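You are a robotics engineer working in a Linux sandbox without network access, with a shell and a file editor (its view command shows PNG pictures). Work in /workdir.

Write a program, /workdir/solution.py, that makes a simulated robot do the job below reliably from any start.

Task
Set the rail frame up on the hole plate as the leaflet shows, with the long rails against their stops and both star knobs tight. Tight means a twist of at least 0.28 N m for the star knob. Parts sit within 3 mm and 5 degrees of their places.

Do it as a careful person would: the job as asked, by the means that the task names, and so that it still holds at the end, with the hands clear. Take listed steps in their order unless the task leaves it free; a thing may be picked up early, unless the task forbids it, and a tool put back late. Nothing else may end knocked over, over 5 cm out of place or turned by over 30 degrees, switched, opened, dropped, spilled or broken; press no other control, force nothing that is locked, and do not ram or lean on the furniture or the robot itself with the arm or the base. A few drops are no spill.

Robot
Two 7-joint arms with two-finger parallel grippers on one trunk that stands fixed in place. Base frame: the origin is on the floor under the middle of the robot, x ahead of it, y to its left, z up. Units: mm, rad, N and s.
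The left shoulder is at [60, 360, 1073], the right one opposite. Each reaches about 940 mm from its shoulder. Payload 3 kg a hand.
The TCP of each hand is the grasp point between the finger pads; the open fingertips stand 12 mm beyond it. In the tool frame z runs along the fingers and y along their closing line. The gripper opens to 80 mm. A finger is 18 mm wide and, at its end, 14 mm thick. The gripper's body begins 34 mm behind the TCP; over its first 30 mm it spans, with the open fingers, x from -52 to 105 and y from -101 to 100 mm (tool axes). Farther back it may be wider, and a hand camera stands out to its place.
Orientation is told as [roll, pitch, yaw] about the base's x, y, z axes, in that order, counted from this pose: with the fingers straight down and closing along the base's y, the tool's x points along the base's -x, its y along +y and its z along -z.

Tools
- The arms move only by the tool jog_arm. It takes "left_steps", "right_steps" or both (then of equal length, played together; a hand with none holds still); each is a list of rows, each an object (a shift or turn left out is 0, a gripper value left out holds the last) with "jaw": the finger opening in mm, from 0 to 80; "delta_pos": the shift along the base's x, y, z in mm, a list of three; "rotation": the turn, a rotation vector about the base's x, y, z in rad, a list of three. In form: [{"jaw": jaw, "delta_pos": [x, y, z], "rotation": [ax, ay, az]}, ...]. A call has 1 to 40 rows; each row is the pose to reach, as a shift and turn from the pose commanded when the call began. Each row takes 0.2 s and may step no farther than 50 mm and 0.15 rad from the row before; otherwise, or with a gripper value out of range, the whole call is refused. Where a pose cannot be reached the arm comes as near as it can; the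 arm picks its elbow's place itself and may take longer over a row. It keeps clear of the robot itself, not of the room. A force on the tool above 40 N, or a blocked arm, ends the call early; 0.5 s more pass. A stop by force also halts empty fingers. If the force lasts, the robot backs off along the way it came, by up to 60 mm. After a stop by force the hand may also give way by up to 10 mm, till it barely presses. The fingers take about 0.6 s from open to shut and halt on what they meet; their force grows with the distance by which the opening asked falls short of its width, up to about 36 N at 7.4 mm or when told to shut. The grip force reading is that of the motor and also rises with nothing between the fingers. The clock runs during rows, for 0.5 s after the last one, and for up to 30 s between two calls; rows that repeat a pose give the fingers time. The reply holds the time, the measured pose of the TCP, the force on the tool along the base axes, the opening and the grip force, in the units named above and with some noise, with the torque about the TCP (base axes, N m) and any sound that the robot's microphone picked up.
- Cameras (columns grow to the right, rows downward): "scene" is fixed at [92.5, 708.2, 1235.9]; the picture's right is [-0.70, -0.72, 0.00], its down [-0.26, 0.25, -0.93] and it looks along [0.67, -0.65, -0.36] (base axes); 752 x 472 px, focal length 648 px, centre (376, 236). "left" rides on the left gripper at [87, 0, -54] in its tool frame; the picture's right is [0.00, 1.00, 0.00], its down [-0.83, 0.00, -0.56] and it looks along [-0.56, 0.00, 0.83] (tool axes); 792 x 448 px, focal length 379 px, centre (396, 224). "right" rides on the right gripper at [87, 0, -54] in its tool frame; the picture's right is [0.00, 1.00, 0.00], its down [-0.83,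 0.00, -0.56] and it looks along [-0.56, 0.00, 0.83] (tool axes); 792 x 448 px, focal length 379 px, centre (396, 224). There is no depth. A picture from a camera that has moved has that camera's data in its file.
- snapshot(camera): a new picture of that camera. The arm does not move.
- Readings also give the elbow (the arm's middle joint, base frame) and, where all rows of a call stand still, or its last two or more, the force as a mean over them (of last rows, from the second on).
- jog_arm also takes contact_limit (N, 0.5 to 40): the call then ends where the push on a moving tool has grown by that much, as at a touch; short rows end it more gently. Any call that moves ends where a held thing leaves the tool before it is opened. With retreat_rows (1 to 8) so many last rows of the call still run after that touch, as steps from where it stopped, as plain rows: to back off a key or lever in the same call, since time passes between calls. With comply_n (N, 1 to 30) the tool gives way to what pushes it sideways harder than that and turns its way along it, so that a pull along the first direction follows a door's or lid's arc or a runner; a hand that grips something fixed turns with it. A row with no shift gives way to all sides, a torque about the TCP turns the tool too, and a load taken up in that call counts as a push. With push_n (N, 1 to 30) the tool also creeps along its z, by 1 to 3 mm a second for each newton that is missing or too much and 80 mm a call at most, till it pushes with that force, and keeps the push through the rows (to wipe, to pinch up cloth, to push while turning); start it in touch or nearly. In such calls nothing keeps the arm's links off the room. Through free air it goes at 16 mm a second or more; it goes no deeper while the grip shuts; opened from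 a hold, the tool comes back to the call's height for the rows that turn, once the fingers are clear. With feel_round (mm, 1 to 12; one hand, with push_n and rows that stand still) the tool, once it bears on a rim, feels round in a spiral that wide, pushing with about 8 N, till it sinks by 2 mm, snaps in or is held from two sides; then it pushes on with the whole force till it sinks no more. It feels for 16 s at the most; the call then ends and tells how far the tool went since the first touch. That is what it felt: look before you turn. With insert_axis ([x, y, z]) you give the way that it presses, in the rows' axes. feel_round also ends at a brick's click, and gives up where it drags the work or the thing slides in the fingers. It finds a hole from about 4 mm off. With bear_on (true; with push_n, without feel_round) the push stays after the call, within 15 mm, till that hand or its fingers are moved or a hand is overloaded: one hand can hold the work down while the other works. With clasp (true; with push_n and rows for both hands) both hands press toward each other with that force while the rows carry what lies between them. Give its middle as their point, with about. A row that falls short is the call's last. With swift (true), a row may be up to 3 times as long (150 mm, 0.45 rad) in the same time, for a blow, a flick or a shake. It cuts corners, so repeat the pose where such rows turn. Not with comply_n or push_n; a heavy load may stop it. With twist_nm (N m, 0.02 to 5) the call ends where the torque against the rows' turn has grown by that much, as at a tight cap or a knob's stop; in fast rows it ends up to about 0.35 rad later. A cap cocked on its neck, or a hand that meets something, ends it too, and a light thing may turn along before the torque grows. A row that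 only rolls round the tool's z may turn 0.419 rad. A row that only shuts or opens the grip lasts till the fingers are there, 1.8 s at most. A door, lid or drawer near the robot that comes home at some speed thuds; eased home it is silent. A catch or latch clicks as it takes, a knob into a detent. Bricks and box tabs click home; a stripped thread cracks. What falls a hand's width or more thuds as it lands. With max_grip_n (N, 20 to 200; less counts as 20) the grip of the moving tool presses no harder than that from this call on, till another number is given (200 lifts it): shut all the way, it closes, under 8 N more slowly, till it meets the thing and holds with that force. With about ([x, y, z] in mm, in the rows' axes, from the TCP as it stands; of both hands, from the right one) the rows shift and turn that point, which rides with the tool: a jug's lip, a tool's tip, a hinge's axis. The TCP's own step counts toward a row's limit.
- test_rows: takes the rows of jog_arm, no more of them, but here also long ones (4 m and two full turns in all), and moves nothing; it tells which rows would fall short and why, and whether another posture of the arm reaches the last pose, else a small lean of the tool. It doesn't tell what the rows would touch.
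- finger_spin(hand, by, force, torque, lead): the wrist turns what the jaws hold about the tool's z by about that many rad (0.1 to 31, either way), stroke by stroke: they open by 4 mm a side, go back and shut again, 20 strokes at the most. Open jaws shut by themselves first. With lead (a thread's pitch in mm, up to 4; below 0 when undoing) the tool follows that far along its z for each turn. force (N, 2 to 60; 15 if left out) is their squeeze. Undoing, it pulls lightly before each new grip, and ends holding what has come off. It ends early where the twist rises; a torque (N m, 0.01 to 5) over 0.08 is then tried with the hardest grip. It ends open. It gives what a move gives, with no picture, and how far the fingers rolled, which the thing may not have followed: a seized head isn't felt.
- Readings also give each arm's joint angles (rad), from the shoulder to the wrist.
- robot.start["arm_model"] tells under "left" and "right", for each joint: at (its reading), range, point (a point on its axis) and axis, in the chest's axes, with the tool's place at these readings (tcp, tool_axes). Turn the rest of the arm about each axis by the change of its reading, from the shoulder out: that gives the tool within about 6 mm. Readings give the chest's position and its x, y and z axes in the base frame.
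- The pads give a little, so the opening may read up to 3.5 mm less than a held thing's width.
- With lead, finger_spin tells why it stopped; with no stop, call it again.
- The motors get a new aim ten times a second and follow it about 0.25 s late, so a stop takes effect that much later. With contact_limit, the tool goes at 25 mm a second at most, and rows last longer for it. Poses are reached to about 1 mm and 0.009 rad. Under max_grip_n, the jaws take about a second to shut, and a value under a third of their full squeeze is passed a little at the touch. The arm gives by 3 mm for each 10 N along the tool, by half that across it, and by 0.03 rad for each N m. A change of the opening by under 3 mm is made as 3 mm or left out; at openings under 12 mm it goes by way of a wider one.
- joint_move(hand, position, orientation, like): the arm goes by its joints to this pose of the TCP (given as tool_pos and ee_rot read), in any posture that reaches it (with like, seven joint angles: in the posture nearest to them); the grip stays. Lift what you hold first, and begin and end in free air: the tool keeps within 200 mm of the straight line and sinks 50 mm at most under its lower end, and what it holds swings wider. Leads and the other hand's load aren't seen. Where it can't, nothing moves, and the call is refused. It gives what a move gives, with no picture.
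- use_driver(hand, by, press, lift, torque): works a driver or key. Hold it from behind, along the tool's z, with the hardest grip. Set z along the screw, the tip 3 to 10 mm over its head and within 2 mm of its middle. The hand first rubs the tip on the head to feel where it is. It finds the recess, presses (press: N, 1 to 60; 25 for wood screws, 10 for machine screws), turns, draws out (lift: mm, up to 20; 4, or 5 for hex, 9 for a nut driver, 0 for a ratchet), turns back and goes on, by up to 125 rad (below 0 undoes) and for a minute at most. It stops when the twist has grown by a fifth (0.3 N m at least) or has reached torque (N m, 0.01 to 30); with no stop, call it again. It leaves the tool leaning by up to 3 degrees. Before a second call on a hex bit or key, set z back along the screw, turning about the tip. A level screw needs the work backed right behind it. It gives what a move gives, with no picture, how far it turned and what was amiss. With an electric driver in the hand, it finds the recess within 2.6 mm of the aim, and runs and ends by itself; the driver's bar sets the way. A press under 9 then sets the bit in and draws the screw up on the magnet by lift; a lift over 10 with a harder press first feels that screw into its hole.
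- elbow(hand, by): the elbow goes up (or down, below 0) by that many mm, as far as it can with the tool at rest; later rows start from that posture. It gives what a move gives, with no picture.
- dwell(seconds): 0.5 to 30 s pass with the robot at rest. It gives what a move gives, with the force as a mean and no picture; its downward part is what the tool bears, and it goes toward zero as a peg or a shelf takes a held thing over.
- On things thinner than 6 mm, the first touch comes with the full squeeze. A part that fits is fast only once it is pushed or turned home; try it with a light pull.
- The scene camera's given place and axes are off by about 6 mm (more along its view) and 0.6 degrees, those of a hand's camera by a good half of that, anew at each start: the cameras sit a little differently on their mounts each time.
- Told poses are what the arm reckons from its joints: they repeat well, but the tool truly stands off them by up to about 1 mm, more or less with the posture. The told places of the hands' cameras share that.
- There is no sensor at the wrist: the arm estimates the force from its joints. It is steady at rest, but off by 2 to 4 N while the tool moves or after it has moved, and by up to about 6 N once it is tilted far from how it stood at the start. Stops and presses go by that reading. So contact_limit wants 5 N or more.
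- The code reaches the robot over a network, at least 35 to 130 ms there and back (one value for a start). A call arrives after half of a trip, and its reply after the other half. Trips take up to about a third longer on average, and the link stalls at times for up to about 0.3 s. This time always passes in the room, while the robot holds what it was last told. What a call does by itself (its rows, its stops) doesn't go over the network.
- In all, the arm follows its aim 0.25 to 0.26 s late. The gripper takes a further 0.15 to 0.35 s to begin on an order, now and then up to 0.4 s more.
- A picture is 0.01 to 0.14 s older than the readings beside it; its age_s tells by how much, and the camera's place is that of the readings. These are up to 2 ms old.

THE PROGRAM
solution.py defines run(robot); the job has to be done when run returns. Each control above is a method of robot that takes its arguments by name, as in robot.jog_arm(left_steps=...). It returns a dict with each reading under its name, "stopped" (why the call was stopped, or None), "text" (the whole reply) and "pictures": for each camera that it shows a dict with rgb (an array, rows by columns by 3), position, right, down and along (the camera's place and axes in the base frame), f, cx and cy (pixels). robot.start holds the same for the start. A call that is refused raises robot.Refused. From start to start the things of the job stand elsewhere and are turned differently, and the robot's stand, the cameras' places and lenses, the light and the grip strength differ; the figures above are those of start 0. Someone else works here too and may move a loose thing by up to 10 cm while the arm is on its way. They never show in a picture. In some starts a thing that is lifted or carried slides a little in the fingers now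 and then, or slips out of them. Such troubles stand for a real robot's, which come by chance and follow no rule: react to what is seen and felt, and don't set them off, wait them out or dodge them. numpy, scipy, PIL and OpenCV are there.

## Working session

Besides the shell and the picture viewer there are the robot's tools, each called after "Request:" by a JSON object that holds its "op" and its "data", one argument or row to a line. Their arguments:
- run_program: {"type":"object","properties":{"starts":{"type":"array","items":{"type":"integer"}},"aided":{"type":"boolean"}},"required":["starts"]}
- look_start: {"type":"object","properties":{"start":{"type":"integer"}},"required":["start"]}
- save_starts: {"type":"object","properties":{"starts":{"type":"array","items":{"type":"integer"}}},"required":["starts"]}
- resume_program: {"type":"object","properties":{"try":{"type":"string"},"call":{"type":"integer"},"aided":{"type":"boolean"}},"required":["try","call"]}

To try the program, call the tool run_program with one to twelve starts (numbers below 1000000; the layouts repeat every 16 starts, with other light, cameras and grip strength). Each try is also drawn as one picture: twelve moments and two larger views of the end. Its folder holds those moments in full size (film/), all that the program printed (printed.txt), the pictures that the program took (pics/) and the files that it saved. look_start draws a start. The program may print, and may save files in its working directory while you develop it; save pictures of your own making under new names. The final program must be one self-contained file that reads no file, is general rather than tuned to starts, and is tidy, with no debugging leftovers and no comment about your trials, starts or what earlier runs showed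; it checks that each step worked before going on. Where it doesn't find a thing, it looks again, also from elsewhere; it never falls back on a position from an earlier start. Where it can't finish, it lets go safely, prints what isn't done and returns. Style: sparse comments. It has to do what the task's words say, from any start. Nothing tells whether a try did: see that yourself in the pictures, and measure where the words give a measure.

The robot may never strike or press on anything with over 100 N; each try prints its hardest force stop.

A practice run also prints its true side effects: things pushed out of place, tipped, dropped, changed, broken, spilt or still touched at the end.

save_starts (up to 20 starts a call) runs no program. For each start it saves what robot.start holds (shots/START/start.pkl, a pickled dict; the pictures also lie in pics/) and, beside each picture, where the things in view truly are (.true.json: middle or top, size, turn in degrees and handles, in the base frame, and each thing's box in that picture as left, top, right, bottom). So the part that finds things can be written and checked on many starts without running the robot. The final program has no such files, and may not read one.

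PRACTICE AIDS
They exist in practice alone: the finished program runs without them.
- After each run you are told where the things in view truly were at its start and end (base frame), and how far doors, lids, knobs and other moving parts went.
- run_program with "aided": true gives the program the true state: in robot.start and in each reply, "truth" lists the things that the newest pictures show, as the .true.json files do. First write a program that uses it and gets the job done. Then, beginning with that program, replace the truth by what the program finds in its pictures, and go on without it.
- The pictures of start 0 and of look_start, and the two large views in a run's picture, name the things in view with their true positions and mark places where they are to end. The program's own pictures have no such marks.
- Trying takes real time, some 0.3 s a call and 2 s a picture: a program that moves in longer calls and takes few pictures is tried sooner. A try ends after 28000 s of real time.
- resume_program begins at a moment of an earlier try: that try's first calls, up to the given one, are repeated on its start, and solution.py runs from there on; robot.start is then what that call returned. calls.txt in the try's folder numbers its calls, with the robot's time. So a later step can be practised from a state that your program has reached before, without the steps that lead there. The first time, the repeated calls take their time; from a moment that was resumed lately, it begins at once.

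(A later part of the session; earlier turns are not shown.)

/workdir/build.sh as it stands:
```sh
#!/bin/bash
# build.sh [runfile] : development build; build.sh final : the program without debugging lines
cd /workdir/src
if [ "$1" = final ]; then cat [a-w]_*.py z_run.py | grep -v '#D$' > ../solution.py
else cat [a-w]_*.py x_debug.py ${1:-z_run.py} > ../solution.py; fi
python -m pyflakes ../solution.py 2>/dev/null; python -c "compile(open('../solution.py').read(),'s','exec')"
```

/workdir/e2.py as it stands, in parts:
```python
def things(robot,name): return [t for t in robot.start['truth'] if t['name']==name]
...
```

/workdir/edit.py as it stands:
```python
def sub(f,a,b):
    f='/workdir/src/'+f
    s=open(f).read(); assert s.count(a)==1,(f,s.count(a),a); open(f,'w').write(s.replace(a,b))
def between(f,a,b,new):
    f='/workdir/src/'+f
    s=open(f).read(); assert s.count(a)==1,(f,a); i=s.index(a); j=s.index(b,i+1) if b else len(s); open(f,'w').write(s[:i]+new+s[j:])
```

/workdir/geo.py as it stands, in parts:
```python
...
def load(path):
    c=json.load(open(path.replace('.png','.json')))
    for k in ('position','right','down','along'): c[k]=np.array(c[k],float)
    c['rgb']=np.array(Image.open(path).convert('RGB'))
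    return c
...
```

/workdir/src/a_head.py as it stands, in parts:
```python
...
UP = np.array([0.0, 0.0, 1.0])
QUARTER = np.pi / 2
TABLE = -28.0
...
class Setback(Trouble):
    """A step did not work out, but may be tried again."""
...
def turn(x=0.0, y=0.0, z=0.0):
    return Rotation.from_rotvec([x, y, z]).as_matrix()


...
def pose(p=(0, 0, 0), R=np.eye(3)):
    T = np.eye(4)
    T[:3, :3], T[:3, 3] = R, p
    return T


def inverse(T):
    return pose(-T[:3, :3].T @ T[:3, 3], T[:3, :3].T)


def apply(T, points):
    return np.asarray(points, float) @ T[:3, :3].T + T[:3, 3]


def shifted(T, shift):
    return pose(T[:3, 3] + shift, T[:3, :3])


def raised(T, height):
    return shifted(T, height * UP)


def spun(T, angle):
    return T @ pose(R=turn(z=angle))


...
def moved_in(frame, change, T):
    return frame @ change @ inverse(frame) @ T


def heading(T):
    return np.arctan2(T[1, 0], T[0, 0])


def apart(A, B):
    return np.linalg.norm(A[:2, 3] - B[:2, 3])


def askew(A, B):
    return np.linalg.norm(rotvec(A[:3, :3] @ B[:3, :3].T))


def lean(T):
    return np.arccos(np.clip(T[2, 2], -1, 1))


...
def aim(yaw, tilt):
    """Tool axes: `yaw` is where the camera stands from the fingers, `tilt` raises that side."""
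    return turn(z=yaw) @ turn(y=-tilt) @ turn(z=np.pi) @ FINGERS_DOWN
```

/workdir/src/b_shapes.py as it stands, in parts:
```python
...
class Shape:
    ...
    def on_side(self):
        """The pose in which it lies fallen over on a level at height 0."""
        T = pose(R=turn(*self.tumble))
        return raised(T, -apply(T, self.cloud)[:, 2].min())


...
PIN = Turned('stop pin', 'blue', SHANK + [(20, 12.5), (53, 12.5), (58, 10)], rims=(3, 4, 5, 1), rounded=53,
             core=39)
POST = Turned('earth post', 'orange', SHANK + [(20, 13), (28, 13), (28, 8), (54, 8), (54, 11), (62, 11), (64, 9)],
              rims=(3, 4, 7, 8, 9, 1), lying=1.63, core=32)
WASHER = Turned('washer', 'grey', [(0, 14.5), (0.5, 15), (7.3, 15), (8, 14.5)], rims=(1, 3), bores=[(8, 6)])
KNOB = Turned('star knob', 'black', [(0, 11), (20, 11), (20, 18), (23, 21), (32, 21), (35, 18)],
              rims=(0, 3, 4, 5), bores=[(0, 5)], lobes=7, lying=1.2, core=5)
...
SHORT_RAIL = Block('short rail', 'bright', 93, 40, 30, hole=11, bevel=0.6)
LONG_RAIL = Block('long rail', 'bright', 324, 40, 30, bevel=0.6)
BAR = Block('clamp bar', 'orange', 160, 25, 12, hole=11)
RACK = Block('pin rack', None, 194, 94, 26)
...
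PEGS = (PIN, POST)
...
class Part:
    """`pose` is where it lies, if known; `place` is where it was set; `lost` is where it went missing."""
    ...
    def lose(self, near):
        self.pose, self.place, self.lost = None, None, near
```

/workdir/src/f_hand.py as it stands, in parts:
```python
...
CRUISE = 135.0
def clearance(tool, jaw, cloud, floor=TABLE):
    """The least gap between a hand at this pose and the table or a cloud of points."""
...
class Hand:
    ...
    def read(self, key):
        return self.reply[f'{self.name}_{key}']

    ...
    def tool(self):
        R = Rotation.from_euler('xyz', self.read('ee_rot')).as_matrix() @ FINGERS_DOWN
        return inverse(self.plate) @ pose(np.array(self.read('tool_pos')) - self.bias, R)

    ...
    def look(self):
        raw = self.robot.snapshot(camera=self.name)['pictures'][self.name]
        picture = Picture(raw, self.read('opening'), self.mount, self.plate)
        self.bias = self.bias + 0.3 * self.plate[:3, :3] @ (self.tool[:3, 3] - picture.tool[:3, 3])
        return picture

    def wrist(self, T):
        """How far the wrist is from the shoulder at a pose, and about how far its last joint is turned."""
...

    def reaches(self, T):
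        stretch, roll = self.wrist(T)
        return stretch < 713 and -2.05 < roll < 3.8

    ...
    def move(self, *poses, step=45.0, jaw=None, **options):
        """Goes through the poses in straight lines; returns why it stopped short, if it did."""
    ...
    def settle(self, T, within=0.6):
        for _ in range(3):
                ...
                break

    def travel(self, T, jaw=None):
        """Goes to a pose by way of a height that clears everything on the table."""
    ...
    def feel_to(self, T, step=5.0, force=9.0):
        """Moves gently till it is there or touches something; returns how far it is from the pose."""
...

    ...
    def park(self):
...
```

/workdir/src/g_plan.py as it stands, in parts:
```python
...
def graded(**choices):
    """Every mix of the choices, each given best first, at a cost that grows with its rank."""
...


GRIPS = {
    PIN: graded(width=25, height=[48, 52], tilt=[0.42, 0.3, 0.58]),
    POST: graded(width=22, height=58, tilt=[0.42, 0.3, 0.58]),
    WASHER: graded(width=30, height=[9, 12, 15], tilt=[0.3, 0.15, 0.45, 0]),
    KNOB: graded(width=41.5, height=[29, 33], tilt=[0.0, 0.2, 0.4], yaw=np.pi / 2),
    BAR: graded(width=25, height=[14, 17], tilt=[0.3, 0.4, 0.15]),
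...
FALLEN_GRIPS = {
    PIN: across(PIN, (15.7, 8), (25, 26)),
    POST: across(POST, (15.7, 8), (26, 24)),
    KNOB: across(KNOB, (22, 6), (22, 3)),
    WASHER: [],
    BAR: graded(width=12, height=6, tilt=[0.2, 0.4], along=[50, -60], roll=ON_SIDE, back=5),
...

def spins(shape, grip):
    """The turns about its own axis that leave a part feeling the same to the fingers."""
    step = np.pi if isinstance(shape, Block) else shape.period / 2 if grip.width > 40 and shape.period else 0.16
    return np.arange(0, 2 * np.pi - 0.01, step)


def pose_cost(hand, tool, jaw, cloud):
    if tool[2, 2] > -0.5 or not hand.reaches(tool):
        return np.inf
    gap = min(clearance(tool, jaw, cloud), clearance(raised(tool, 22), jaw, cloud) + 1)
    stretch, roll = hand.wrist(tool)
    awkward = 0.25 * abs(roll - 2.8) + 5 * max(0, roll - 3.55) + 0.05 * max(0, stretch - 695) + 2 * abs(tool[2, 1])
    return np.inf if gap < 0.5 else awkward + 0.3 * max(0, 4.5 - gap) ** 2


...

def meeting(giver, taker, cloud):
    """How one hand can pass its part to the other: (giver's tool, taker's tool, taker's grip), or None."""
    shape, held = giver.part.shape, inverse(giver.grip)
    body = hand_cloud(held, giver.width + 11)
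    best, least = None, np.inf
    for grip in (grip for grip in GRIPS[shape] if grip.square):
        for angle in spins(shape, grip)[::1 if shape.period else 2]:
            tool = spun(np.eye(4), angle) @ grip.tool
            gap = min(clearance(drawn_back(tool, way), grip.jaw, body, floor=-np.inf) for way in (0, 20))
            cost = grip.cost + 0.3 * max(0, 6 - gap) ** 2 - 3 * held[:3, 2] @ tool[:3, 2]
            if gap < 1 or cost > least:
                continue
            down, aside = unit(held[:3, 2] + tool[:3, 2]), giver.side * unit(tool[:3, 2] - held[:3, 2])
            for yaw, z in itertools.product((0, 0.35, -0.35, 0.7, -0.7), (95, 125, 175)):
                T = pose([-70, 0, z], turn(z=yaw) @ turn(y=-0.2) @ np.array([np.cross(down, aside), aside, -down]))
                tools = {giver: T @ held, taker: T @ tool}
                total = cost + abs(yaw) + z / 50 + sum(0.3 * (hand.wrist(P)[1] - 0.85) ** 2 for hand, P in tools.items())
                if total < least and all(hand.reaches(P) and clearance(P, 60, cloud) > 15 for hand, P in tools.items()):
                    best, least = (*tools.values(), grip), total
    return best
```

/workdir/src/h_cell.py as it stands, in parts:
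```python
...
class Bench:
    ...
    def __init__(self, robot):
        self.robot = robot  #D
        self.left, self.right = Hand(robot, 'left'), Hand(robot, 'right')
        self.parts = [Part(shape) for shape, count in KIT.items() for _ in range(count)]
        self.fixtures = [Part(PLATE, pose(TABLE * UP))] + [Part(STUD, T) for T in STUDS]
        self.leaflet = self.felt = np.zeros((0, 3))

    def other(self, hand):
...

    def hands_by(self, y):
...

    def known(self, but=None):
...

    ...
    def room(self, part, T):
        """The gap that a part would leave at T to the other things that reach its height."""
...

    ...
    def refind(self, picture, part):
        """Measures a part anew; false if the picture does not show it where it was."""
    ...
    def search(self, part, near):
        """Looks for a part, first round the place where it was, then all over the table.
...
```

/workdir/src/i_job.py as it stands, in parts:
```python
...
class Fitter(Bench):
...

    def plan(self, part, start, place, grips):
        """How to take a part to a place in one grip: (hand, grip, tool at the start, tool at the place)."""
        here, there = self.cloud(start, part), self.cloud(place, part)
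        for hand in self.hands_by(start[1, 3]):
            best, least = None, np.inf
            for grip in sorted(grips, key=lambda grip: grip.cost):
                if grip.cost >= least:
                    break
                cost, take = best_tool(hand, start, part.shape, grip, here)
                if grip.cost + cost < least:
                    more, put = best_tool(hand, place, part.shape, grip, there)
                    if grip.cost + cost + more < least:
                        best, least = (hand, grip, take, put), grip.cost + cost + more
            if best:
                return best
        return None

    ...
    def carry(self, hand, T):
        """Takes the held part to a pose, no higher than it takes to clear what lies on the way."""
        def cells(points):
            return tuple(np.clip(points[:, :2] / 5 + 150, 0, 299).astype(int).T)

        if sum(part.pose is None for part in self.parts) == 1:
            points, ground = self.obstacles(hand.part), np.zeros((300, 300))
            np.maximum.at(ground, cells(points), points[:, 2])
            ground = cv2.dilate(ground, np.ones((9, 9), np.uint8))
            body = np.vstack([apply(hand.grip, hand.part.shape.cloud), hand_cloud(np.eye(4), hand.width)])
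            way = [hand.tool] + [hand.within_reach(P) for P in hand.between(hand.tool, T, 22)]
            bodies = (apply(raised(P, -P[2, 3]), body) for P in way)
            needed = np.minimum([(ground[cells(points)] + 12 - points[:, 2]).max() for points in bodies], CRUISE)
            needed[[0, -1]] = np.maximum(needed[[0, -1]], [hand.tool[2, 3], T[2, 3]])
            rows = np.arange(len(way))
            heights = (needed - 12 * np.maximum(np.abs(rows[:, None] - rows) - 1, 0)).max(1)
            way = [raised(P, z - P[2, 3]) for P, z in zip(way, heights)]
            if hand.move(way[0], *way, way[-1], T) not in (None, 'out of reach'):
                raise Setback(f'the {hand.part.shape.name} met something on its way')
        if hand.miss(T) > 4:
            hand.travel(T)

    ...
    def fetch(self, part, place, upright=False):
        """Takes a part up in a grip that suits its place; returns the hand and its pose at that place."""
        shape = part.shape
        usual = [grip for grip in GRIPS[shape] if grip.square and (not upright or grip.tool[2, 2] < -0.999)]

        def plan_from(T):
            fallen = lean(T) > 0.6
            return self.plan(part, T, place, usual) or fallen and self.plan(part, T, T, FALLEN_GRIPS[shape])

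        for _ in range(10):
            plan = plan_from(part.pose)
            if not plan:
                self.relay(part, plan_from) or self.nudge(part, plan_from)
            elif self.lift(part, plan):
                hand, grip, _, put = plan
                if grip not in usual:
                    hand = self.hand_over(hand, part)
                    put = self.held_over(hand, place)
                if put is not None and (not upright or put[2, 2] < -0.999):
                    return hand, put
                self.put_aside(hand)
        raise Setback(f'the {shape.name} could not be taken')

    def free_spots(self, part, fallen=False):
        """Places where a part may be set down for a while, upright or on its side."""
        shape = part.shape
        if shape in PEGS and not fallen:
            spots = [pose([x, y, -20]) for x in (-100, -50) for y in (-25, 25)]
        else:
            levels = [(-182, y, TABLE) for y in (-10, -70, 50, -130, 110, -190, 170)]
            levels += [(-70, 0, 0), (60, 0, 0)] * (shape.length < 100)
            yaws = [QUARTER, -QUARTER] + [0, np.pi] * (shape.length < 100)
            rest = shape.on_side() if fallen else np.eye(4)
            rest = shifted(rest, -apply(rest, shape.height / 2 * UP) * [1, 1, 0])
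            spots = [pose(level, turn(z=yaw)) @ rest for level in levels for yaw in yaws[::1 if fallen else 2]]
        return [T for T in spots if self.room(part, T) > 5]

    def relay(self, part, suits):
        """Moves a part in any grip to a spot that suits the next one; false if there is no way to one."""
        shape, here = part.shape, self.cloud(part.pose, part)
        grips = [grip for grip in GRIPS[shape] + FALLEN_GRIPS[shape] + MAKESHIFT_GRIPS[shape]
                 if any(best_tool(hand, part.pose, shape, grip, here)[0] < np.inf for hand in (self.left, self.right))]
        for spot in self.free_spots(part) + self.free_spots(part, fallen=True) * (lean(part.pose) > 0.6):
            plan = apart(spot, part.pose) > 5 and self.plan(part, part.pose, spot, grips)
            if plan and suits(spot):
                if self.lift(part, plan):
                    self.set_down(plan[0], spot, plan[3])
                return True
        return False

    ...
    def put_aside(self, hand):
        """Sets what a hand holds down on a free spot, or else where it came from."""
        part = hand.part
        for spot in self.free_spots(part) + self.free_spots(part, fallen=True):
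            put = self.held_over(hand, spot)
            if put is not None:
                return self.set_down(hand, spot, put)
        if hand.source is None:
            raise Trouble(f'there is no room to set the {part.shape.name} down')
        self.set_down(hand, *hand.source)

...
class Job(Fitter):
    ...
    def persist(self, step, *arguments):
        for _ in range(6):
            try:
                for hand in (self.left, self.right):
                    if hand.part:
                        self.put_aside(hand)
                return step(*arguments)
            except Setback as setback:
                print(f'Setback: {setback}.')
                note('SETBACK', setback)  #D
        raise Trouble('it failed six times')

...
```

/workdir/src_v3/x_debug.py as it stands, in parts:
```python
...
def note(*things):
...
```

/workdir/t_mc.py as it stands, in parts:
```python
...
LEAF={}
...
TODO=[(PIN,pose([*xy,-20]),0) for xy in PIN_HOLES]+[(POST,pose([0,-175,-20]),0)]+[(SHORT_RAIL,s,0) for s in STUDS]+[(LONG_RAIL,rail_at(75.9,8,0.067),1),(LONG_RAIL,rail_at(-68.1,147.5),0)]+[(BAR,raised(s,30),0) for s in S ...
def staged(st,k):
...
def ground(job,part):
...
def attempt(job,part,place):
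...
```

```bash
cd /workdir && python - <<'E'
from edit import *
f='i_job.py'
between(f,'    def free_spots(self','    def relay','''    def free_spots(self, part, fallen=False):
        """Places where a part may be set down for a while: upright, and if it has fallen also on its side."""
        shape = part.shape
        levels, yaws = [(-182, y, TABLE) for y in (-10, -70, 50, -130, 110, -190, 170)], [QUARTER]
        if shape.length < 100:
            levels, yaws = levels + [(-70, 0, 0), (60, 0, 0)], yaws + [0]
        if shape in PEGS:
            spots = [pose([x, y, -20]) for x in (-100, -50) for y in (-25, 25)]
        else:
            spots = [pose(level, turn(z=yaw)) for level in levels for yaw in yaws]
        if fallen:
            lying = shifted(shape.on_side(), -apply(shape.on_side(), shape.height / 2 * UP) * [1, 1, 0])
            spots += [pose(level, turn(z=yaw + end)) @ lying for level in levels for yaw in yaws for end in (0, np.pi)]
        return [T for T in spots if self.room(part, T) > 5]

''')
sub(f,"self.free_spots(part) + self.free_spots(part, fallen=True) * (lean(part.pose) > 0.6):","self.free_spots(part, fallen=lean(part.pose) > 0.6):")
sub(f,"self.free_spots(part) + self.free_spots(part, fallen=True):","self.free_spots(part, fallen=True):")
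E
export OMP_NUM_THREADS=1; (timeout 560 python t_mc.py earth 60 1 > tmp/a.txt 2>&1 &  timeout 560 python t_mc.py star 50 1 > tmp/b.txt 2>&1; wait); cat tmp/a.txt tmp/b.txt
```

```text
5 6 NOMEET [ 90. 298.  11.] [-0.81  0.58 -0.06]
15 6 NOMEET [31. 33. 13.] [-0.51 -0.86 -0.06]
4 6 NONE [159. 168. -15.] [ 0.51 -0.86 -0.06]
12 6 NOMEET [102. 319.  -4.] [-0.69 -0.47  0.55]
11 6 NONE [ 78. 150.  13.] [-0.51 -0.86 -0.06]
14 6 NOMEET [-38. -97.  13.] [-0.31 -0.95 -0.06]
10 6 NONE [42. 58. 13.] [ 0.84 -0.54 -0.06]
0 6 NOMEET [ 47. -63.  13.] [-0.93  0.36 -0.06]
14 6 NONE [93. 24. 13.] [-0.63  0.78 -0.06]
6 6 NOMEET [ 83. 211.  11.] [-0.96  0.28 -0.06]
0 6 NOMEET [ 98. 256.  11.] [-0.85  0.26  0.46]
11 6 NOMEET [ 81. 243.  11.] [-0.52  0.85 -0.06]
earth 1 {'over': 39, 'relay+over': 6, 'NOMEET': 8, 'NONE': 4, 'relay+direct': 3} 63
5 15 NONE [-21. 113.  25.] [ 0.25  0.63 -0.73]
10 15 NOMEET [-67. 428. -10.] [0.45 0.82 0.36]
13 15 NOMEET [-157.  436.  -10.] [-0.08  0.93  0.36]
2 15 NOMEET [ 25. 309.  23.] [ 0.45  0.53 -0.73]
15 15 NOMEET [-41. 433. -10.] [0.32 0.88 0.36]
6 15 NOMEET [-123.  199.   22.] [ 0.93  0.33 -0.14]
0 15 NOMEET [-44. 302.  16.] [-0.3   0.88  0.36]
0 15 NOMEET [-71. 445. -10.] [0.82 0.44 0.36]
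star 1 {'over': 34, 'direct': 8, 'NONE': 1, 'NOMEET': 7} 33
```

```bash
cd /workdir && cat > t_meet.py <<'E'
from t_mc import *
job,part,_=staged(4,6)
cloud=job.cloud(pose([-70,0,TABLE]),part)
for shape in (PIN,POST,KNOB,BAR,SHORT_RAIL,LONG_RAIL):
    print(shape.name,len(FALLEN_GRIPS[shape]));rows={}
    for g in FALLEN_GRIPS[shape]:
        res=''
        for giver,taker in ((job.left,job.right),(job.right,job.left)):
            giver.part,giver.grip,giver.width=Part(shape),inverse(g.tool),g.width
            m=meeting(giver,taker,cloud)
            res+='-' if m is None else 'abc'[int(np.digitize(m[0][2,3],[115,150]))]
        z=g.tool[:3,2];tilt=np.arctan2(g.tool[2,0]*-1,-z[2]) if isinstance(shape,Turned) else 0
        key=(g.width,round(float((g.tool[:3,3]-z*(g.tool[0,3]/z[0] if isinstance(shape,Turned) else 0))[2 if isinstance(shape,Turned) else 0])))
        rows.setdefault(key,[]).append((round(float(tilt),2),res))
    for k,v in rows.items(): print('  ',k,' '.join('%s:%s'%x for x in sorted(v)))
E
OMP_NUM_THREADS=1 timeout 580 python t_meet.py
```

```text
stop pin 66
   (np.float64(15.7), 8) -2.9:bb -2.9:bb -2.6:bb -2.6:bb -2.35:aa -2.1:aa -2.1:aa -1.85:aa -1.85:aa -1.57:aa -1.57:aa 1.57:aa 1.57:aa 1.85:aa 1.85:aa 2.1:aa 2.1:aa 2.35:aa 2.6:bb 2.6:bb 2.9:bb 2.9:bb
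   (np.int64(25), 26) -2.9:bb -2.9:bb -2.6:bb -2.6:bb -2.35:aa -2.35:aa -2.1:aa -2.1:ab -1.85:aa -1.85:aa -1.57:ab -1.57:ab -1.3:-- -1.3:-- -1.05:-- -1.05:-- -0.8:-- -0.8:-- -0.55:-- -0.55:-- -0.25:-- -0.25:-- 0.25:-- 0.25:-- 0.55:-- 0.55:-- 0.8:-- 0.8:-- 1.05:-- 1.05:-- 1.3:bb 1.3:bb 1.57:ba 1.57:ba 1.85:aa 1.85:aa 2.1:aa 2.1:aa 2.35:aa 2.35:aa 2.6:ab 2.6:bb 2.9:bb 2.9:bb
earth post 62
   (np.float64(15.7), 8) -2.9:bb -2.9:bb -2.6:ab -2.6:ab -2.35:aa -2.1:aa -2.1:aa -1.85:aa -1.85:aa -1.57:aa -1.57:aa 1.57:aa 1.57:aa 1.85:aa 1.85:aa 2.1:aa 2.1:aa 2.35:ab 2.6:bb 2.6:bb 2.9:bb 2.9:bb
   (np.int64(26), 24) -2.9:bb -2.9:bb -2.6:ab -2.6:ab -2.35:aa -2.35:aa -2.1:aa -2.1:aa -1.85:aa -1.85:aa -1.57:aa -1.57:aa -1.3:-- -1.3:-- -1.05:-- -1.05:-- -0.8:-- -0.8:-- -0.55:-- -0.25:-- 0.25:-- 0.55:-- 0.8:-- 0.8:-- 1.05:bb 1.05:bb 1.3:bb 1.3:bb 1.57:aa 1.57:aa 1.85:aa 1.85:aa 2.1:aa 2.1:aa 2.35:aa 2.35:aa 2.6:ab 2.6:ab 2.9:bb 2.9:bb
star knob 56
   (np.int64(22), 6) -2.9:bb -2.9:bb -2.6:bb -2.6:bb -2.35:aa -2.35:aa -2.1:aa -2.1:aa -1.85:aa -1.85:aa -1.57:-- -1.57:-- -1.3:-- -1.3:-- 1.3:-- 1.3:-- 1.57:aa 1.57:aa 1.85:aa 1.85:aa 2.1:aa 2.1:aa 2.35:bb 2.35:bb 2.6:bb 2.6:bb 2.9:bb 2.9:cc
   (np.int64(22), 3) -2.9:bb -2.9:bb -2.6:bb -2.6:bb -2.35:aa -2.35:aa -2.1:aa -2.1:aa -1.85:aa -1.85:aa -1.57:-- -1.57:-- -1.3:-- -1.3:-- 1.3:aa 1.3:aa 1.57:aa 1.57:aa 1.85:aa 1.85:aa 2.1:aa 2.1:aa 2.35:bb 2.35:bb 2.6:bb 2.6:bb 2.9:bb 2.9:bb
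clamp bar 8
   (np.int64(12), 49) 0.0:-- 0.0:--
   (np.int64(12), -61) 0.0:ab 0.0:ba
   (np.int64(12), 48) 0.0:-- 0.0:--
   (np.int64(12), -62) 0.0:aa 0.0:aa
short rail 4
   (np.int64(30), 36) 0.0:-- 0.0:--
   (np.int64(30), 35) 0.0:-- 0.0:--
long rail 8
   (np.int64(30), 53) 0.0:-- 0.0:--
   (np.int64(30), -77) 0.0:ab 0.0:ba
   (np.int64(30), 52) 0.0:-- 0.0:--
   (np.int64(30), -78) 0.0:ac 0.0:ca
```

```bash
cd /workdir && python - <<'E'
from edit import *
f='g_plan.py'
between(f,'ANY_TILT =','def spins','''FROM_FOOT = [sign * tilt for tilt in (1.57, 1.85, 2.1, 2.35, 2.6, 2.9) for sign in (-1, 1)]
FROM_HEAD = [sign * tilt for tilt in (1.3, 1.05, 0.8, 0.55, 0.25) for sign in (-1, 1)]
ON_SIDE = [QUARTER, -QUARTER]


def across(shape, tilts, *sections):
    """Grips across a turned part, at sections given as (width, height), in which the fingers touch no more of it."""
    grips = [grip for width, height in sections for grip in graded(width=width, height=height, tilt=tilts, back=[3, 7])]
    return [grip for grip in grips if clearance(grip.tool, grip.width + 1, shape.cloud, -np.inf) > 0]


def by_ends(shape):
    return graded(width=shape.height, height=shape.height / 2, tilt=0, roll=ON_SIDE, back=[4, 7])


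# A fallen part is taken so that its usual grip stays free for the other hand.
FALLEN_GRIPS = {
    PIN: across(PIN, FROM_FOOT, (15.7, 8), (25, 26)),
    POST: across(POST, FROM_FOOT, (15.7, 8), (26, 24)),
    KNOB: across(KNOB, FROM_FOOT[2:], (22, 6), (22, 3)),
    WASHER: [],
    BAR: graded(width=12, height=6, tilt=[0.4, 0.2], along=-60, roll=ON_SIDE, back=5),
    SHORT_RAIL: graded(width=30, height=15, tilt=[0.45, 0.3], along=-38, roll=ON_SIDE, back=10),
    LONG_RAIL: graded(width=30, height=15, tilt=[0.4, 0.2], along=-70, roll=ON_SIDE, back=8),
}

# Further grips, good enough to move a part from an awkward spot to a better one.
MAKESHIFT_GRIPS = {
    PIN: across(PIN, FROM_FOOT + FROM_HEAD, (25, 36), (25, 52)) + by_ends(PIN),
    POST: across(POST, FROM_FOOT + FROM_HEAD, (16, 41), (22, 58)) + across(POST, FROM_HEAD, (26, 24)) + by_ends(POST),
    KNOB: across(KNOB, FROM_FOOT + FROM_HEAD, (41.5, 28), (22, 6)) + by_ends(KNOB),
    WASHER: graded(width=30, height=[13, 16.5], tilt=[0.3, 0.45, 0.6, 0, -0.2], roll=[0, 0.12, -0.12]),
    BAR: graded(width=25, height=[15, 18], tilt=[0.3, 0.5, 0.65, 0], along=[-25, -45, -65, 30, 60]),
    SHORT_RAIL: graded(width=40, height=[30, 34], tilt=[0.6, 0.75, 0], along=[-25, -36, 0, 30], roll=[0, 0.15, -0.15])
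    + graded(width=30, height=15, tilt=[0.3, 0.55, 0], along=[0, -28], roll=ON_SIDE, back=12),
    LONG_RAIL: graded(width=40, height=31, tilt=[0.3, 0], along=[0, 35, -35], roll=[0, 0.15, -0.15])
    + graded(width=30, height=15, tilt=[0.3, 0], along=[0, 30, -30], roll=ON_SIDE, back=12),
}


''')
f='i_job.py'
between(f,'    def nudge(self','    def hand_over','''    def hooks(self, part):
        """Ways to draw a part aside with an edge of the shut fingertips: (hand, tool, shift), the shortest first."""
        shape, T = part.shape, part.pose
        around, own = np.split(self.cloud(T, part), [-len(shape.cloud)])
        middle = apply(T, shape.height / 2 * UP)
        level = own[:, 2].max() - 3.5 if isinstance(shape, Block) or shape is WASHER else middle[2]
        turns = np.pi / 6 * np.array([3, -3, 0, 6, 2, -2, 4, -4, 1, -1, 5, -5])
        for way, angle in itertools.product((20, 32, 45, 70), heading(T) + turns):
            back = turn(z=angle)[:, 0]
            shift = -way * back
            if (middle + shift)[0] < -205 or min(self.room(part, shifted(T, k * shift)) - 2 * k for k in (0.5, 1)) < -1:
                continue
            for hand, tilt, flip in itertools.product(self.hands_by(T[1, 3]), (0.35, 0.1, 0.6, -0.25), (1, -1)):
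                gap = ((own - middle) @ back + np.tan(max(tilt, 0)) * (own[:, 2] - level)).max() + 1.3
                edge = pose([*(middle + gap * back)[:2], level], aim(angle + np.pi * (flip < 0), flip * tilt))
                tool = edge @ pose([9 * flip, 0, -12])
                stations = [shifted(tool, k * shift + 4 * UP) for k in (0, 0.5, 1)]
                if all(hand.reaches(P) and clearance(P, 0, around, TABLE + 4) > 0 for P in stations):
                    yield hand, tool, shift
                    break

    def nudge(self, part, suits):
        """Draws a part out from beside whatever hems it in, if it can to where it suits a grip."""
        before, hooks = part.pose, list(self.hooks(part))
        if not hooks:
            self.felt = self.felt[:0]
            part.lose(before)
            raise Setback(f'there is no way to grip the {part.shape.name}')
        toward_robot = min(hooks, key=lambda hook: hook[2][0])
        hand, tool, shift = next((hook for hook in hooks if suits(shifted(before, hook[2]))), toward_robot)
        note('nudge', part.shape.name, shift, tool[:3, 2])  #D
        if self.approach(hand, part, tool, jaw=0):
            tool = part.pose @ inverse(before) @ tool
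            hand.settle(raised(tool, 10 + 10 * isinstance(part.shape, Turned)))
            hand.feel_to(tool, step=2, force=6)
            hand.feel_to(shifted(hand.tool, shift), step=4, force=12)
            hand.move(raised(hand.tool, 30), step=10)
            self.search(part, shifted(before, shift))

''')
between(f,'    def grasp(self','        tool = part.pose @ inverse(before) @ tool\n        hand.settle(raised(tool, 20)','''    def approach(self, hand, part, tool, jaw):
        """Goes above a pose and measures the part once more; false if it is not as it was thought to be.

        The fingers may hide much of it, so a part that other views have just shown unmoved is trusted.
        """
        self.other(hand).park()
        before, confirmed, part.confirmed = part.pose, part.confirmed, False
        hand.travel(raised(tool, 42), jaw=jaw)
        if not self.refind(hand.look(), part) and not confirmed:
            self.search(part, before)
            part.confirmed = apart(before, part.pose) < 3
            return False
        return apart(before, part.pose) < 4 and askew(before, part.pose) < 0.12

    def grasp(self, hand, part, grip, tool):
        """Closes the fingers on a part; false, with the part's place brought up to date, if that fails."""
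        before = part.pose
        if not self.approach(hand, part, tool, grip.jaw):
            return False
''')
E
sed -i "s/for shape in (PIN,POST,KNOB,BAR,SHORT_RAIL,LONG_RAIL)/for shape in (BAR,SHORT_RAIL,LONG_RAIL)/" t_meet.py; export OMP_NUM_THREADS=1; python t_meet.py;  (timeout 500 python t_mc.py earth 120 1 > tmp/a.txt 2>&1 &  (timeout 250 python t_mc.py star 80 1;timeout 250 python t_mc.py stop 80 1) > tmp/b.txt 2>&1; wait); cat tmp/a.txt tmp/b.txt
```

```text
clamp bar 4
   (np.int64(12), -62) 0.0:aa 0.0:aa
   (np.int64(12), -61) 0.0:ab 0.0:ba
short rail 4
   (np.int64(30), -42) 0.0:ac 0.0:ba
   (np.int64(30), -41) 0.0:ab 0.0:ba
long rail 4
   (np.int64(30), -73) 0.0:ac 0.0:ca
   (np.int64(30), -72) 0.0:ab 0.0:ba
4 6 NONE [159. 168. -15.] [ 0.51 -0.86 -0.06]
11 6 nudge [ 78. 150.  13.] [-0.51 -0.86 -0.06]
10 6 NONE [42. 58. 13.] [ 0.84 -0.54 -0.06]
14 6 NONE [93. 24. 13.] [-0.63  0.78 -0.06]
2 6 NONE [164. 278. -15.] [ 0.9   0.44 -0.06]
14 6 NONE [ 84. 230. -15.] [ 0.97 -0.23 -0.06]
6 6 NONE [137. -22.   4.] [ 0.46 -0.36 -0.82]
2 6 NONE [119. 240. -15.] [-0.38  0.92 -0.06]
4 6 NONE [123. 172.  14.] [-0.87 -0.41  0.28]
earth 1 {'over': 78, 'relay+over': 25, 'NONE': 8, 'relay+direct': 8, 'nudge': 1} 162
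5 15 NONE [-21. 113.  25.] [ 0.25  0.63 -0.73]
star 1 {'over': 56, 'direct': 18, 'NONE': 1, 'relay+direct': 5} 52
11 3 NONE [ 23. 221. -15.] [ 0.97 -0.23  0.  ]
10 5 NONE [124.  17.  13.] [0.55 0.83 0.  ]
15 0 NONE [ 76. 221. -15.] [-0.93  0.37  0.  ]
stop 1 {'NONE': 3, 'over': 68, 'direct': 2, 'relay+direct': 1, 'relay+over': 6} 92
```

```bash
cd /workdir && cat > t_why.py <<'E'
from t_mc import *
from collections import Counter
for st,k,T in sum([pickle.load(open('tmp/bad_%s.pkl'%a,'rb')) for a in sys.argv[1:]],[]):
    job,part,place=staged(st,k);part.pose=T;shape=part.shape;here=job.cloud(T,part)
    G=GRIPS[shape]+FALLEN_GRIPS[shape]+MAKESHIFT_GRIPS[shape];best=[];n=0
    for g in G:
        for h in (job.left,job.right):
            for a in spins(shape,g):
                P=spun(T,a)@g.tool
                if P[2,2]>-0.5: continue
                s,r=h.wrist(P)
                if s>735 or not -2.05<r<3.8: continue
                c=clearance(P,g.jaw,here);c2=clearance(P,g.width+5,here)
                best.append((min(c,(713-s)/3),round(c,1),round(c2,1),round(s),h.name,g.width,P[:3,2].round(2)))
    best.sort(key=lambda b:-b[0])
    print(st,k,apply(T,shape.height/2*UP).round(),T[:3,2].round(2),'leaf x',job.leaflet[::28,0].mean().round(),sum(b[0]>0.5 for b in best),best[0][1:] if best else '',max([b[2] for b in best if b[3]<718],default=None))
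E
OMP_NUM_THREADS=1 python t_why.py earth1 stop1 star1 | sed 's/np.[a-z0-9]*//g'
```

```text
4 6 [159. 168. -15.] [ 0.51 -0.86 -0.06] leaf x 185.0 0 ((-16.9), (-16.9), 735, 'left', (15.7), array([ 0.4 , -0.72, -0.56])) -20.9
11 6 [ 78. 150.  13.] [-0.51 -0.86 -0.06] leaf x 189.0 0 ((0.1), (0.1), 713, 'left', (15.7), array([ 0.15, -0.34, -0.93])) 0.5
10 6 [42. 58. 13.] [ 0.84 -0.54 -0.06] leaf x 201.0 0 ((-0.1), (-0.1), 705, 'left', (26), array([ 0.05, -0.33, -0.94])) -0.1
14 6 [93. 24. 13.] [-0.63  0.78 -0.06] leaf x 241.0 0 ((-1.1), (0.3), 714, 'left', (22), array([ 0.35, -0.13, -0.93])) 0.3
2 6 [164. 278. -15.] [ 0.9   0.44 -0.06] leaf x 168.0 0 ((0.9), (0.9), 719, 'left', (26), array([ 0.61,  0.26, -0.75])) -1.7
14 6 [ 84. 230. -15.] [ 0.97 -0.23 -0.06] leaf x 241.0 0 ((-1.0), (0.8), 677, 'left', (15.7), array([ 0.17, -0.24, -0.96])) 0.8
6 6 [137. -22.   4.] [ 0.46 -0.36 -0.82] leaf x 233.0 0 ((-3.9), (-3.9), 723, 'right', (15.7), array([ 0.55,  0.4 , -0.73])) None
2 6 [119. 240. -15.] [-0.38  0.92 -0.06] leaf x 168.0 0 ((0.1), (0.2), 714, 'left', (22), array([ 0.21, -0.26, -0.94])) 0.2
4 6 [123. 172.  14.] [-0.87 -0.41  0.28] leaf x 185.0 0 ((-1.1), (-0.3), 713, 'left', (22), array([ 0.2, -0.4, -0.9])) 0.1
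11 3 [ 23. 221. -15.] [ 0.97 -0.23  0.  ] leaf x 189.0 0 ((0.4), (0.2), 682, 'left', (58.0), array([ 0.04,  0.18, -0.98])) 0.2
10 5 [124.  17.  13.] [0.55 0.83 0.  ] leaf x 201.0 0 ((-3.1), (-3.1), 720, 'right', (15.7), array([ 0.57,  0.23, -0.79])) -7.9
15 0 [ 76. 221. -15.] [-0.93  0.37  0.  ] leaf x 150.0 0 ((-3.7), (-2.4), 724, 'left', (58.0), array([ 0.14,  0.36, -0.92])) -4.3
5 15 [-21. 113.  25.] [ 0.25  0.63 -0.73] leaf x 187.0 0 ((-2.1), (-2.1), 678, 'left', (41.5), array([-0.19, -0.48, -0.86])) -0.5
```

```bash
cd /workdir && python - <<'E'
from edit import *
f='g_plan.py'
between(f,'def pose_cost','def meeting','''def pose_cost(hand, tool, jaw, cloud, margin):
    if tool[2, 2] > -0.5 or not hand.reaches(tool, 713.5 - margin):
        return np.inf
    gap = min(clearance(tool, jaw, cloud), clearance(raised(tool, 22), jaw, cloud) + 1)
    stretch, roll = hand.wrist(tool)
    awkward = 0.25 * abs(roll - 2.8) + 5 * max(0, roll - 3.55) + 0.05 * max(0, stretch - 695) + 2 * abs(tool[2, 1])
    return np.inf if gap < margin else awkward + 0.3 * max(0, 4.5 - gap) ** 2


def best_tool(hand, where, shape, grip, cloud, margin=MARGIN):
    """The cheapest of the like poses in which a hand can hold a part, with its cost."""
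    options = (spun(where, angle) @ grip.tool for angle in spins(shape, grip))
    return min(((pose_cost(hand, T, grip.jaw, cloud, margin), T) for T in options), key=lambda option: option[0])


''')
sub(f,"def spins(shape","""# The gap in mm that a hand keeps from other things. Its model is generous, so at a pinch it may feel its way closer.
MARGIN, TIGHT = 0.5, -3.0


def spins(shape""")
f='f_hand.py'
sub(f,'''    def reaches(self, T):
        stretch, roll = self.wrist(T)
        return stretch < 713 and''','''    def reaches(self, T, longest=713.0):
        stretch, roll = self.wrist(T)
        return stretch < longest and''')
f='i_job.py'
sub(f,"def plan(self, part, start, place, grips):","def plan(self, part, start, place, grips, margin=MARGIN):")
sub(f,"cost, take = best_tool(hand, start, part.shape, grip, here)","cost, take = best_tool(hand, start, part.shape, grip, here, margin)")
sub(f,"def relay(self, part, suits):","def relay(self, part, suits, margin=MARGIN):")
sub(f,"""                 if any(best_tool(hand, part.pose, shape, grip, here)[0] < np.inf for hand in (self.left, self.right))]""",
"""                 if any(best_tool(hand, part.pose, shape, grip, here, margin)[0] < np.inf for hand in self.hands)]""")
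sub(f,"self.plan(part, part.pose, spot, grips)","self.plan(part, part.pose, spot, grips, margin)")
sub(f,"""                self.relay(part, plan_from) or self.nudge(part, plan_from)
""","""                if not (self.relay(part, plan_from) or self.nudge(part, plan_from) or self.relay(part, plan_from, TIGHT)):
                    self.felt = self.felt[:0]
                    part.lose(part.pose)
                    raise Setback(f'there is no way to grip the {shape.name}')
""")
sub(f,"""            self.felt = self.felt[:0]
            part.lose(before)
            raise Setback(f'there is no way to grip the {part.shape.name}')
""","""            return False
""")
sub(f,"""            self.search(part, shifted(before, shift))
""","""            self.search(part, shifted(before, shift))
        return True
""")
sub(f,"if it can to where it suits a grip.","if it can to where it suits a grip; false if it cannot.")
s=open('src/i_job.py').read().replace("for hand in (self.left, self.right):","for hand in self.hands:");open('src/i_job.py','w').write(s)
sub('h_cell.py',"self.left, self.right = Hand(robot, 'left'), Hand(robot, 'right')","self.hands = self.left, self.right = Hand(robot, 'left'), Hand(robot, 'right')")
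E
export OMP_NUM_THREADS=1; (timeout 570 python t_mc.py earth 120 1 > tmp/a.txt 2>&1 &  (for a in "short 60 0" "short 30 1" "long 30 0" "long 20 1" "clamp 60 0" "clamp 20 1" "washer 80 0" "star 40 0"; do timeout 150 python t_mc.py $a; done) > tmp/b.txt 2>&1; wait); cat tmp/a.txt tmp/b.txt
```

```text
4 6 NONE [159. 168. -15.] [ 0.51 -0.86 -0.06]
11 6 nudge [ 78. 150.  13.] [-0.51 -0.86 -0.06]
6 6 NONE [137. -22.   4.] [ 0.46 -0.36 -0.82]
earth 1 {'over': 78, 'relay+over': 31, 'NONE': 2, 'relay+direct': 8, 'nudge': 1} 168
11 8 nudge [ 132. -221.  -13.] [0. 0. 1.]
15 7 nudge [ -75. -238.  -13.] [0. 0. 1.]
12 8 nudge [  -7. -236.  -13.] [0. 0. 1.]
4 7 nudge [ -92. -237.  -13.] [0. 0. 1.]
short 0 {'nudge': 4, 'relay+direct': 7, 'direct': 49} 11
9 8 nudge [  31. -227.   -8.] [-0.06 -1.    0.  ]
7 7 nudge [ -85. -222.   -8.] [-0.13 -0.99  0.  ]
15 7 nudge [  18. -225.   -8.] [ 0.17 -0.99  0.  ]
short 1 {'relay+over': 7, 'over': 20, 'nudge': 3} 8
5 9 nudge [-154. -151.  -13.] [0. 0. 1.]
long 0 {'direct': 27, 'nudge': 1, 'relay+direct': 2} 6
long 1 {'over': 20} 5
0 11 NONE [  52. -227.  -22.] [0. 0. 1.]
1 12 nudge [  66. -241.  -22.] [0. 0. 1.]
clamp 0 {'direct': 50, 'relay+direct': 8, 'NONE': 1, 'nudge': 1} 4
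13 12 nudge [  21. -272.  -16.] [-0.48 -0.88  0.  ]
13 12 nudge [ -32. -231.  -15.] [-0.23 -0.97  0.  ]
15 11 nudge [  49. -378.  -15.] [ 0.53 -0.85  0.  ]
6 11 nudge [  15. -349.  -15.] [-0.35 -0.94  0.  ]
14 11 nudge [  62. -414.  -16.] [-0.34 -0.94  0.  ]
8 11 nudge [  55. -357.  -15.] [ 0.56 -0.83  0.  ]
clamp 1 {'over': 14, 'nudge': 6} 2
washer 0 {'direct': 78, 'relay+direct': 2} 60
star 0 {'direct': 39, 'relay+direct': 1} 5
```

```bash
cd /workdir && cat > t_mv.py <<'E'
from t_mc import *
from collections import Counter
kind,n=sys.argv[1],int(sys.argv[2]);rng=np.random.default_rng(2);C=Counter();t0=time.time()
ks=[i for i,t in enumerate(TODO) if t[0].name.startswith(kind)]
while sum(C.values())<n:
    st=int(rng.choice(list(LEAF)));k=int(rng.choice(ks));S=staged(st,k)
    if not S: continue
    job,part,place=S
    kinds=(PIN,POST,RACK) if part.shape in PEGS else (BAR,WASHER) if part.shape in (BAR,WASHER) else ()
    group=[p for p in job.parts if p.place is None and p.shape in kinds] or [part]
    c=pose(np.mean([p.pose[:3,3] for p in group],0));a=rng.uniform(0,6.28);d=rng.uniform(50,100)
    M=pose([d*np.cos(a),d*np.sin(a),0],turn(z=rng.uniform(-.35,.35)))
    for p in group: p.pose=moved_in(c,M,p.pose)
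    mine=np.vstack([apply(p.pose,p.shape.cloud) for p in group])
    rest=np.vstack([apply(p.pose,p.shape.cloud) for p in job.known() if p not in group]+[job.leaflet[job.leaflet[:,2]<20]])
    from scipy.spatial import cKDTree
    if cKDTree(rest[:,:2]).query(mine[:,:2])[0].min()<10 or mine[:,0].min()<-230: continue
    T=part.pose;r=attempt(job,part,place);C[re.sub(r'\d','',r)]+=1
    if 'NO' in r or 'nudge' in r: print(st,k,r,T[:3,3].round(),round(heading(T),2),flush=True)
print(kind,dict(C),round(time.time()-t0))
E
export OMP_NUM_THREADS=1; ((for a in "earth 40" "stop 60" "star 40"; do timeout 190 python t_mv.py $a; done) > tmp/a.txt 2>&1 &  (for a in "short 60" "long 30" "clamp 60" "washer 60"; do timeout 150 python t_mv.py $a; done) > tmp/b.txt 2>&1; wait); cat tmp/a.txt tmp/b.txt
```

```text
5 6 NONE [188. 298. -22.] -1.61
earth {'relay+direct': 39, 'NONE': 1} 38
stop {'direct': 50, 'relay+direct': 10} 21
star {'direct': 40} 2
11 7 nudge [  19. -234.  -28.] 0.01
2 8 nudge [  17. -235.  -28.] 0.03
short {'direct': 57, 'nudge': 2, 'relay+direct': 1} 3
long {'direct': 30} 4
8 12 NONE [ 198. -423.  -18.] 0.59
clamp {'direct': 55, 'relay+direct': 4, 'NONE': 1} 3
washer {'direct': 60} 5
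```

```bash
cd /workdir && cat > t_carry.py <<'E'
from t_mc import *
st=int(sys.argv[1])
for k,(shape,place,axis) in enumerate(TODO):
    S=staged(st,k)
    if not S: continue
    job,part,place=S
    plan=job.plan(part,part.pose,place,[g for g in GRIPS[shape] if g.square])
    if not plan: print(shape.name,'relay');continue
    hand,grip,take,put=plan
    hand.part,hand.grip,hand.width=part,inverse(take)@part.pose,grip.width;part.pose=None
    Hand.tool=raised(take,27)
    def move(*P,**o):
        rows=[T for A,B in zip((Hand.tool,*P),P) for T in hand.between(A,B,45)]
        z=[int(apply(T@hand.grip,shape.cloud)[:,2].min()) for T in rows]
        print(shape.name,len(P),len(rows),' '.join(map(str,z)),'| stretch',round(max(hand.wrist(T)[0] for T in rows)));Hand.tool=P[-1]
    hand.move=move
    entry=20 if shape in PEGS else 38 if shape is LONG_RAIL else 63-place[2,3]
    t0=time.time();job.carry(hand,raised(put,entry+12))
print(time.time()-t0)
E
python t_carry.py 5
```

```text
stop pin 17 17 46 46 47 47 47 47 47 47 35 23 11 11 11 11 11 11 11 | stretch 700
stop pin 23 23 11 11 11 11 11 11 11 11 11 11 11 11 11 11 11 11 11 11 11 11 11 11 11 | stretch 645
stop pin 15 15 46 46 47 47 47 47 35 23 11 11 11 11 11 11 11 | stretch 554
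stop pin 10 10 41 41 41 41 41 29 17 11 11 11 | stretch 641
stop pin 14 14 42 42 47 47 47 47 35 23 11 11 11 11 11 11 | stretch 632
stop pin relay
earth post relay
short rail 21 21 31 31 43 55 55 55 62 74 74 74 74 74 74 74 62 74 74 74 74 74 74 | stretch 675
short rail 16 16 19 19 31 43 55 55 55 55 55 62 74 74 74 74 74 74 | stretch 636
long rail 32 32 13 13 20 32 44 49 50 62 74 74 74 74 74 74 74 62 55 55 55 55 62 74 74 74 74 74 74 74 74 62 62 49 | stretch 709
long rail 17 18 24 49 49 49 49 49 49 49 49 49 49 49 49 49 49 49 49 49 | stretch 691
clamp bar 29 29 12 12 11 11 11 11 11 15 27 39 51 55 55 55 55 62 74 74 74 74 74 74 71 74 74 74 74 74 74 | stretch 694
clamp bar 20 20 12 12 11 11 11 17 29 41 53 55 55 55 60 72 74 74 74 74 74 74 | stretch 627
washer 28 28 17 17 17 17 17 17 17 23 35 47 47 47 55 55 59 59 62 74 76 76 76 80 80 80 80 80 80 74 | stretch 691
washer 19 19 17 17 17 17 17 23 35 47 53 55 57 68 80 80 80 80 80 80 74 | stretch 627
star knob 23 23 12 12 12 12 12 12 12 12 12 21 33 37 49 50 49 51 63 75 75 75 75 75 75 | stretch 694
0.009368658065795898
```

```bash
cd /workdir && python - <<'E'
from edit import *
f='i_job.py'
sub(f,"""            needed = np.minimum([(ground[cells(points)] + 12 - points[:, 2]).max() for points in bodies], CRUISE)
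""","""            gap = 12 + 0.04 * hand.part.shape.length
            needed = np.minimum([(ground[cells(points)] + gap - points[:, 2]).max() for points in bodies], CRUISE)
""")
E
./build.sh
```

```text
(no output)
```

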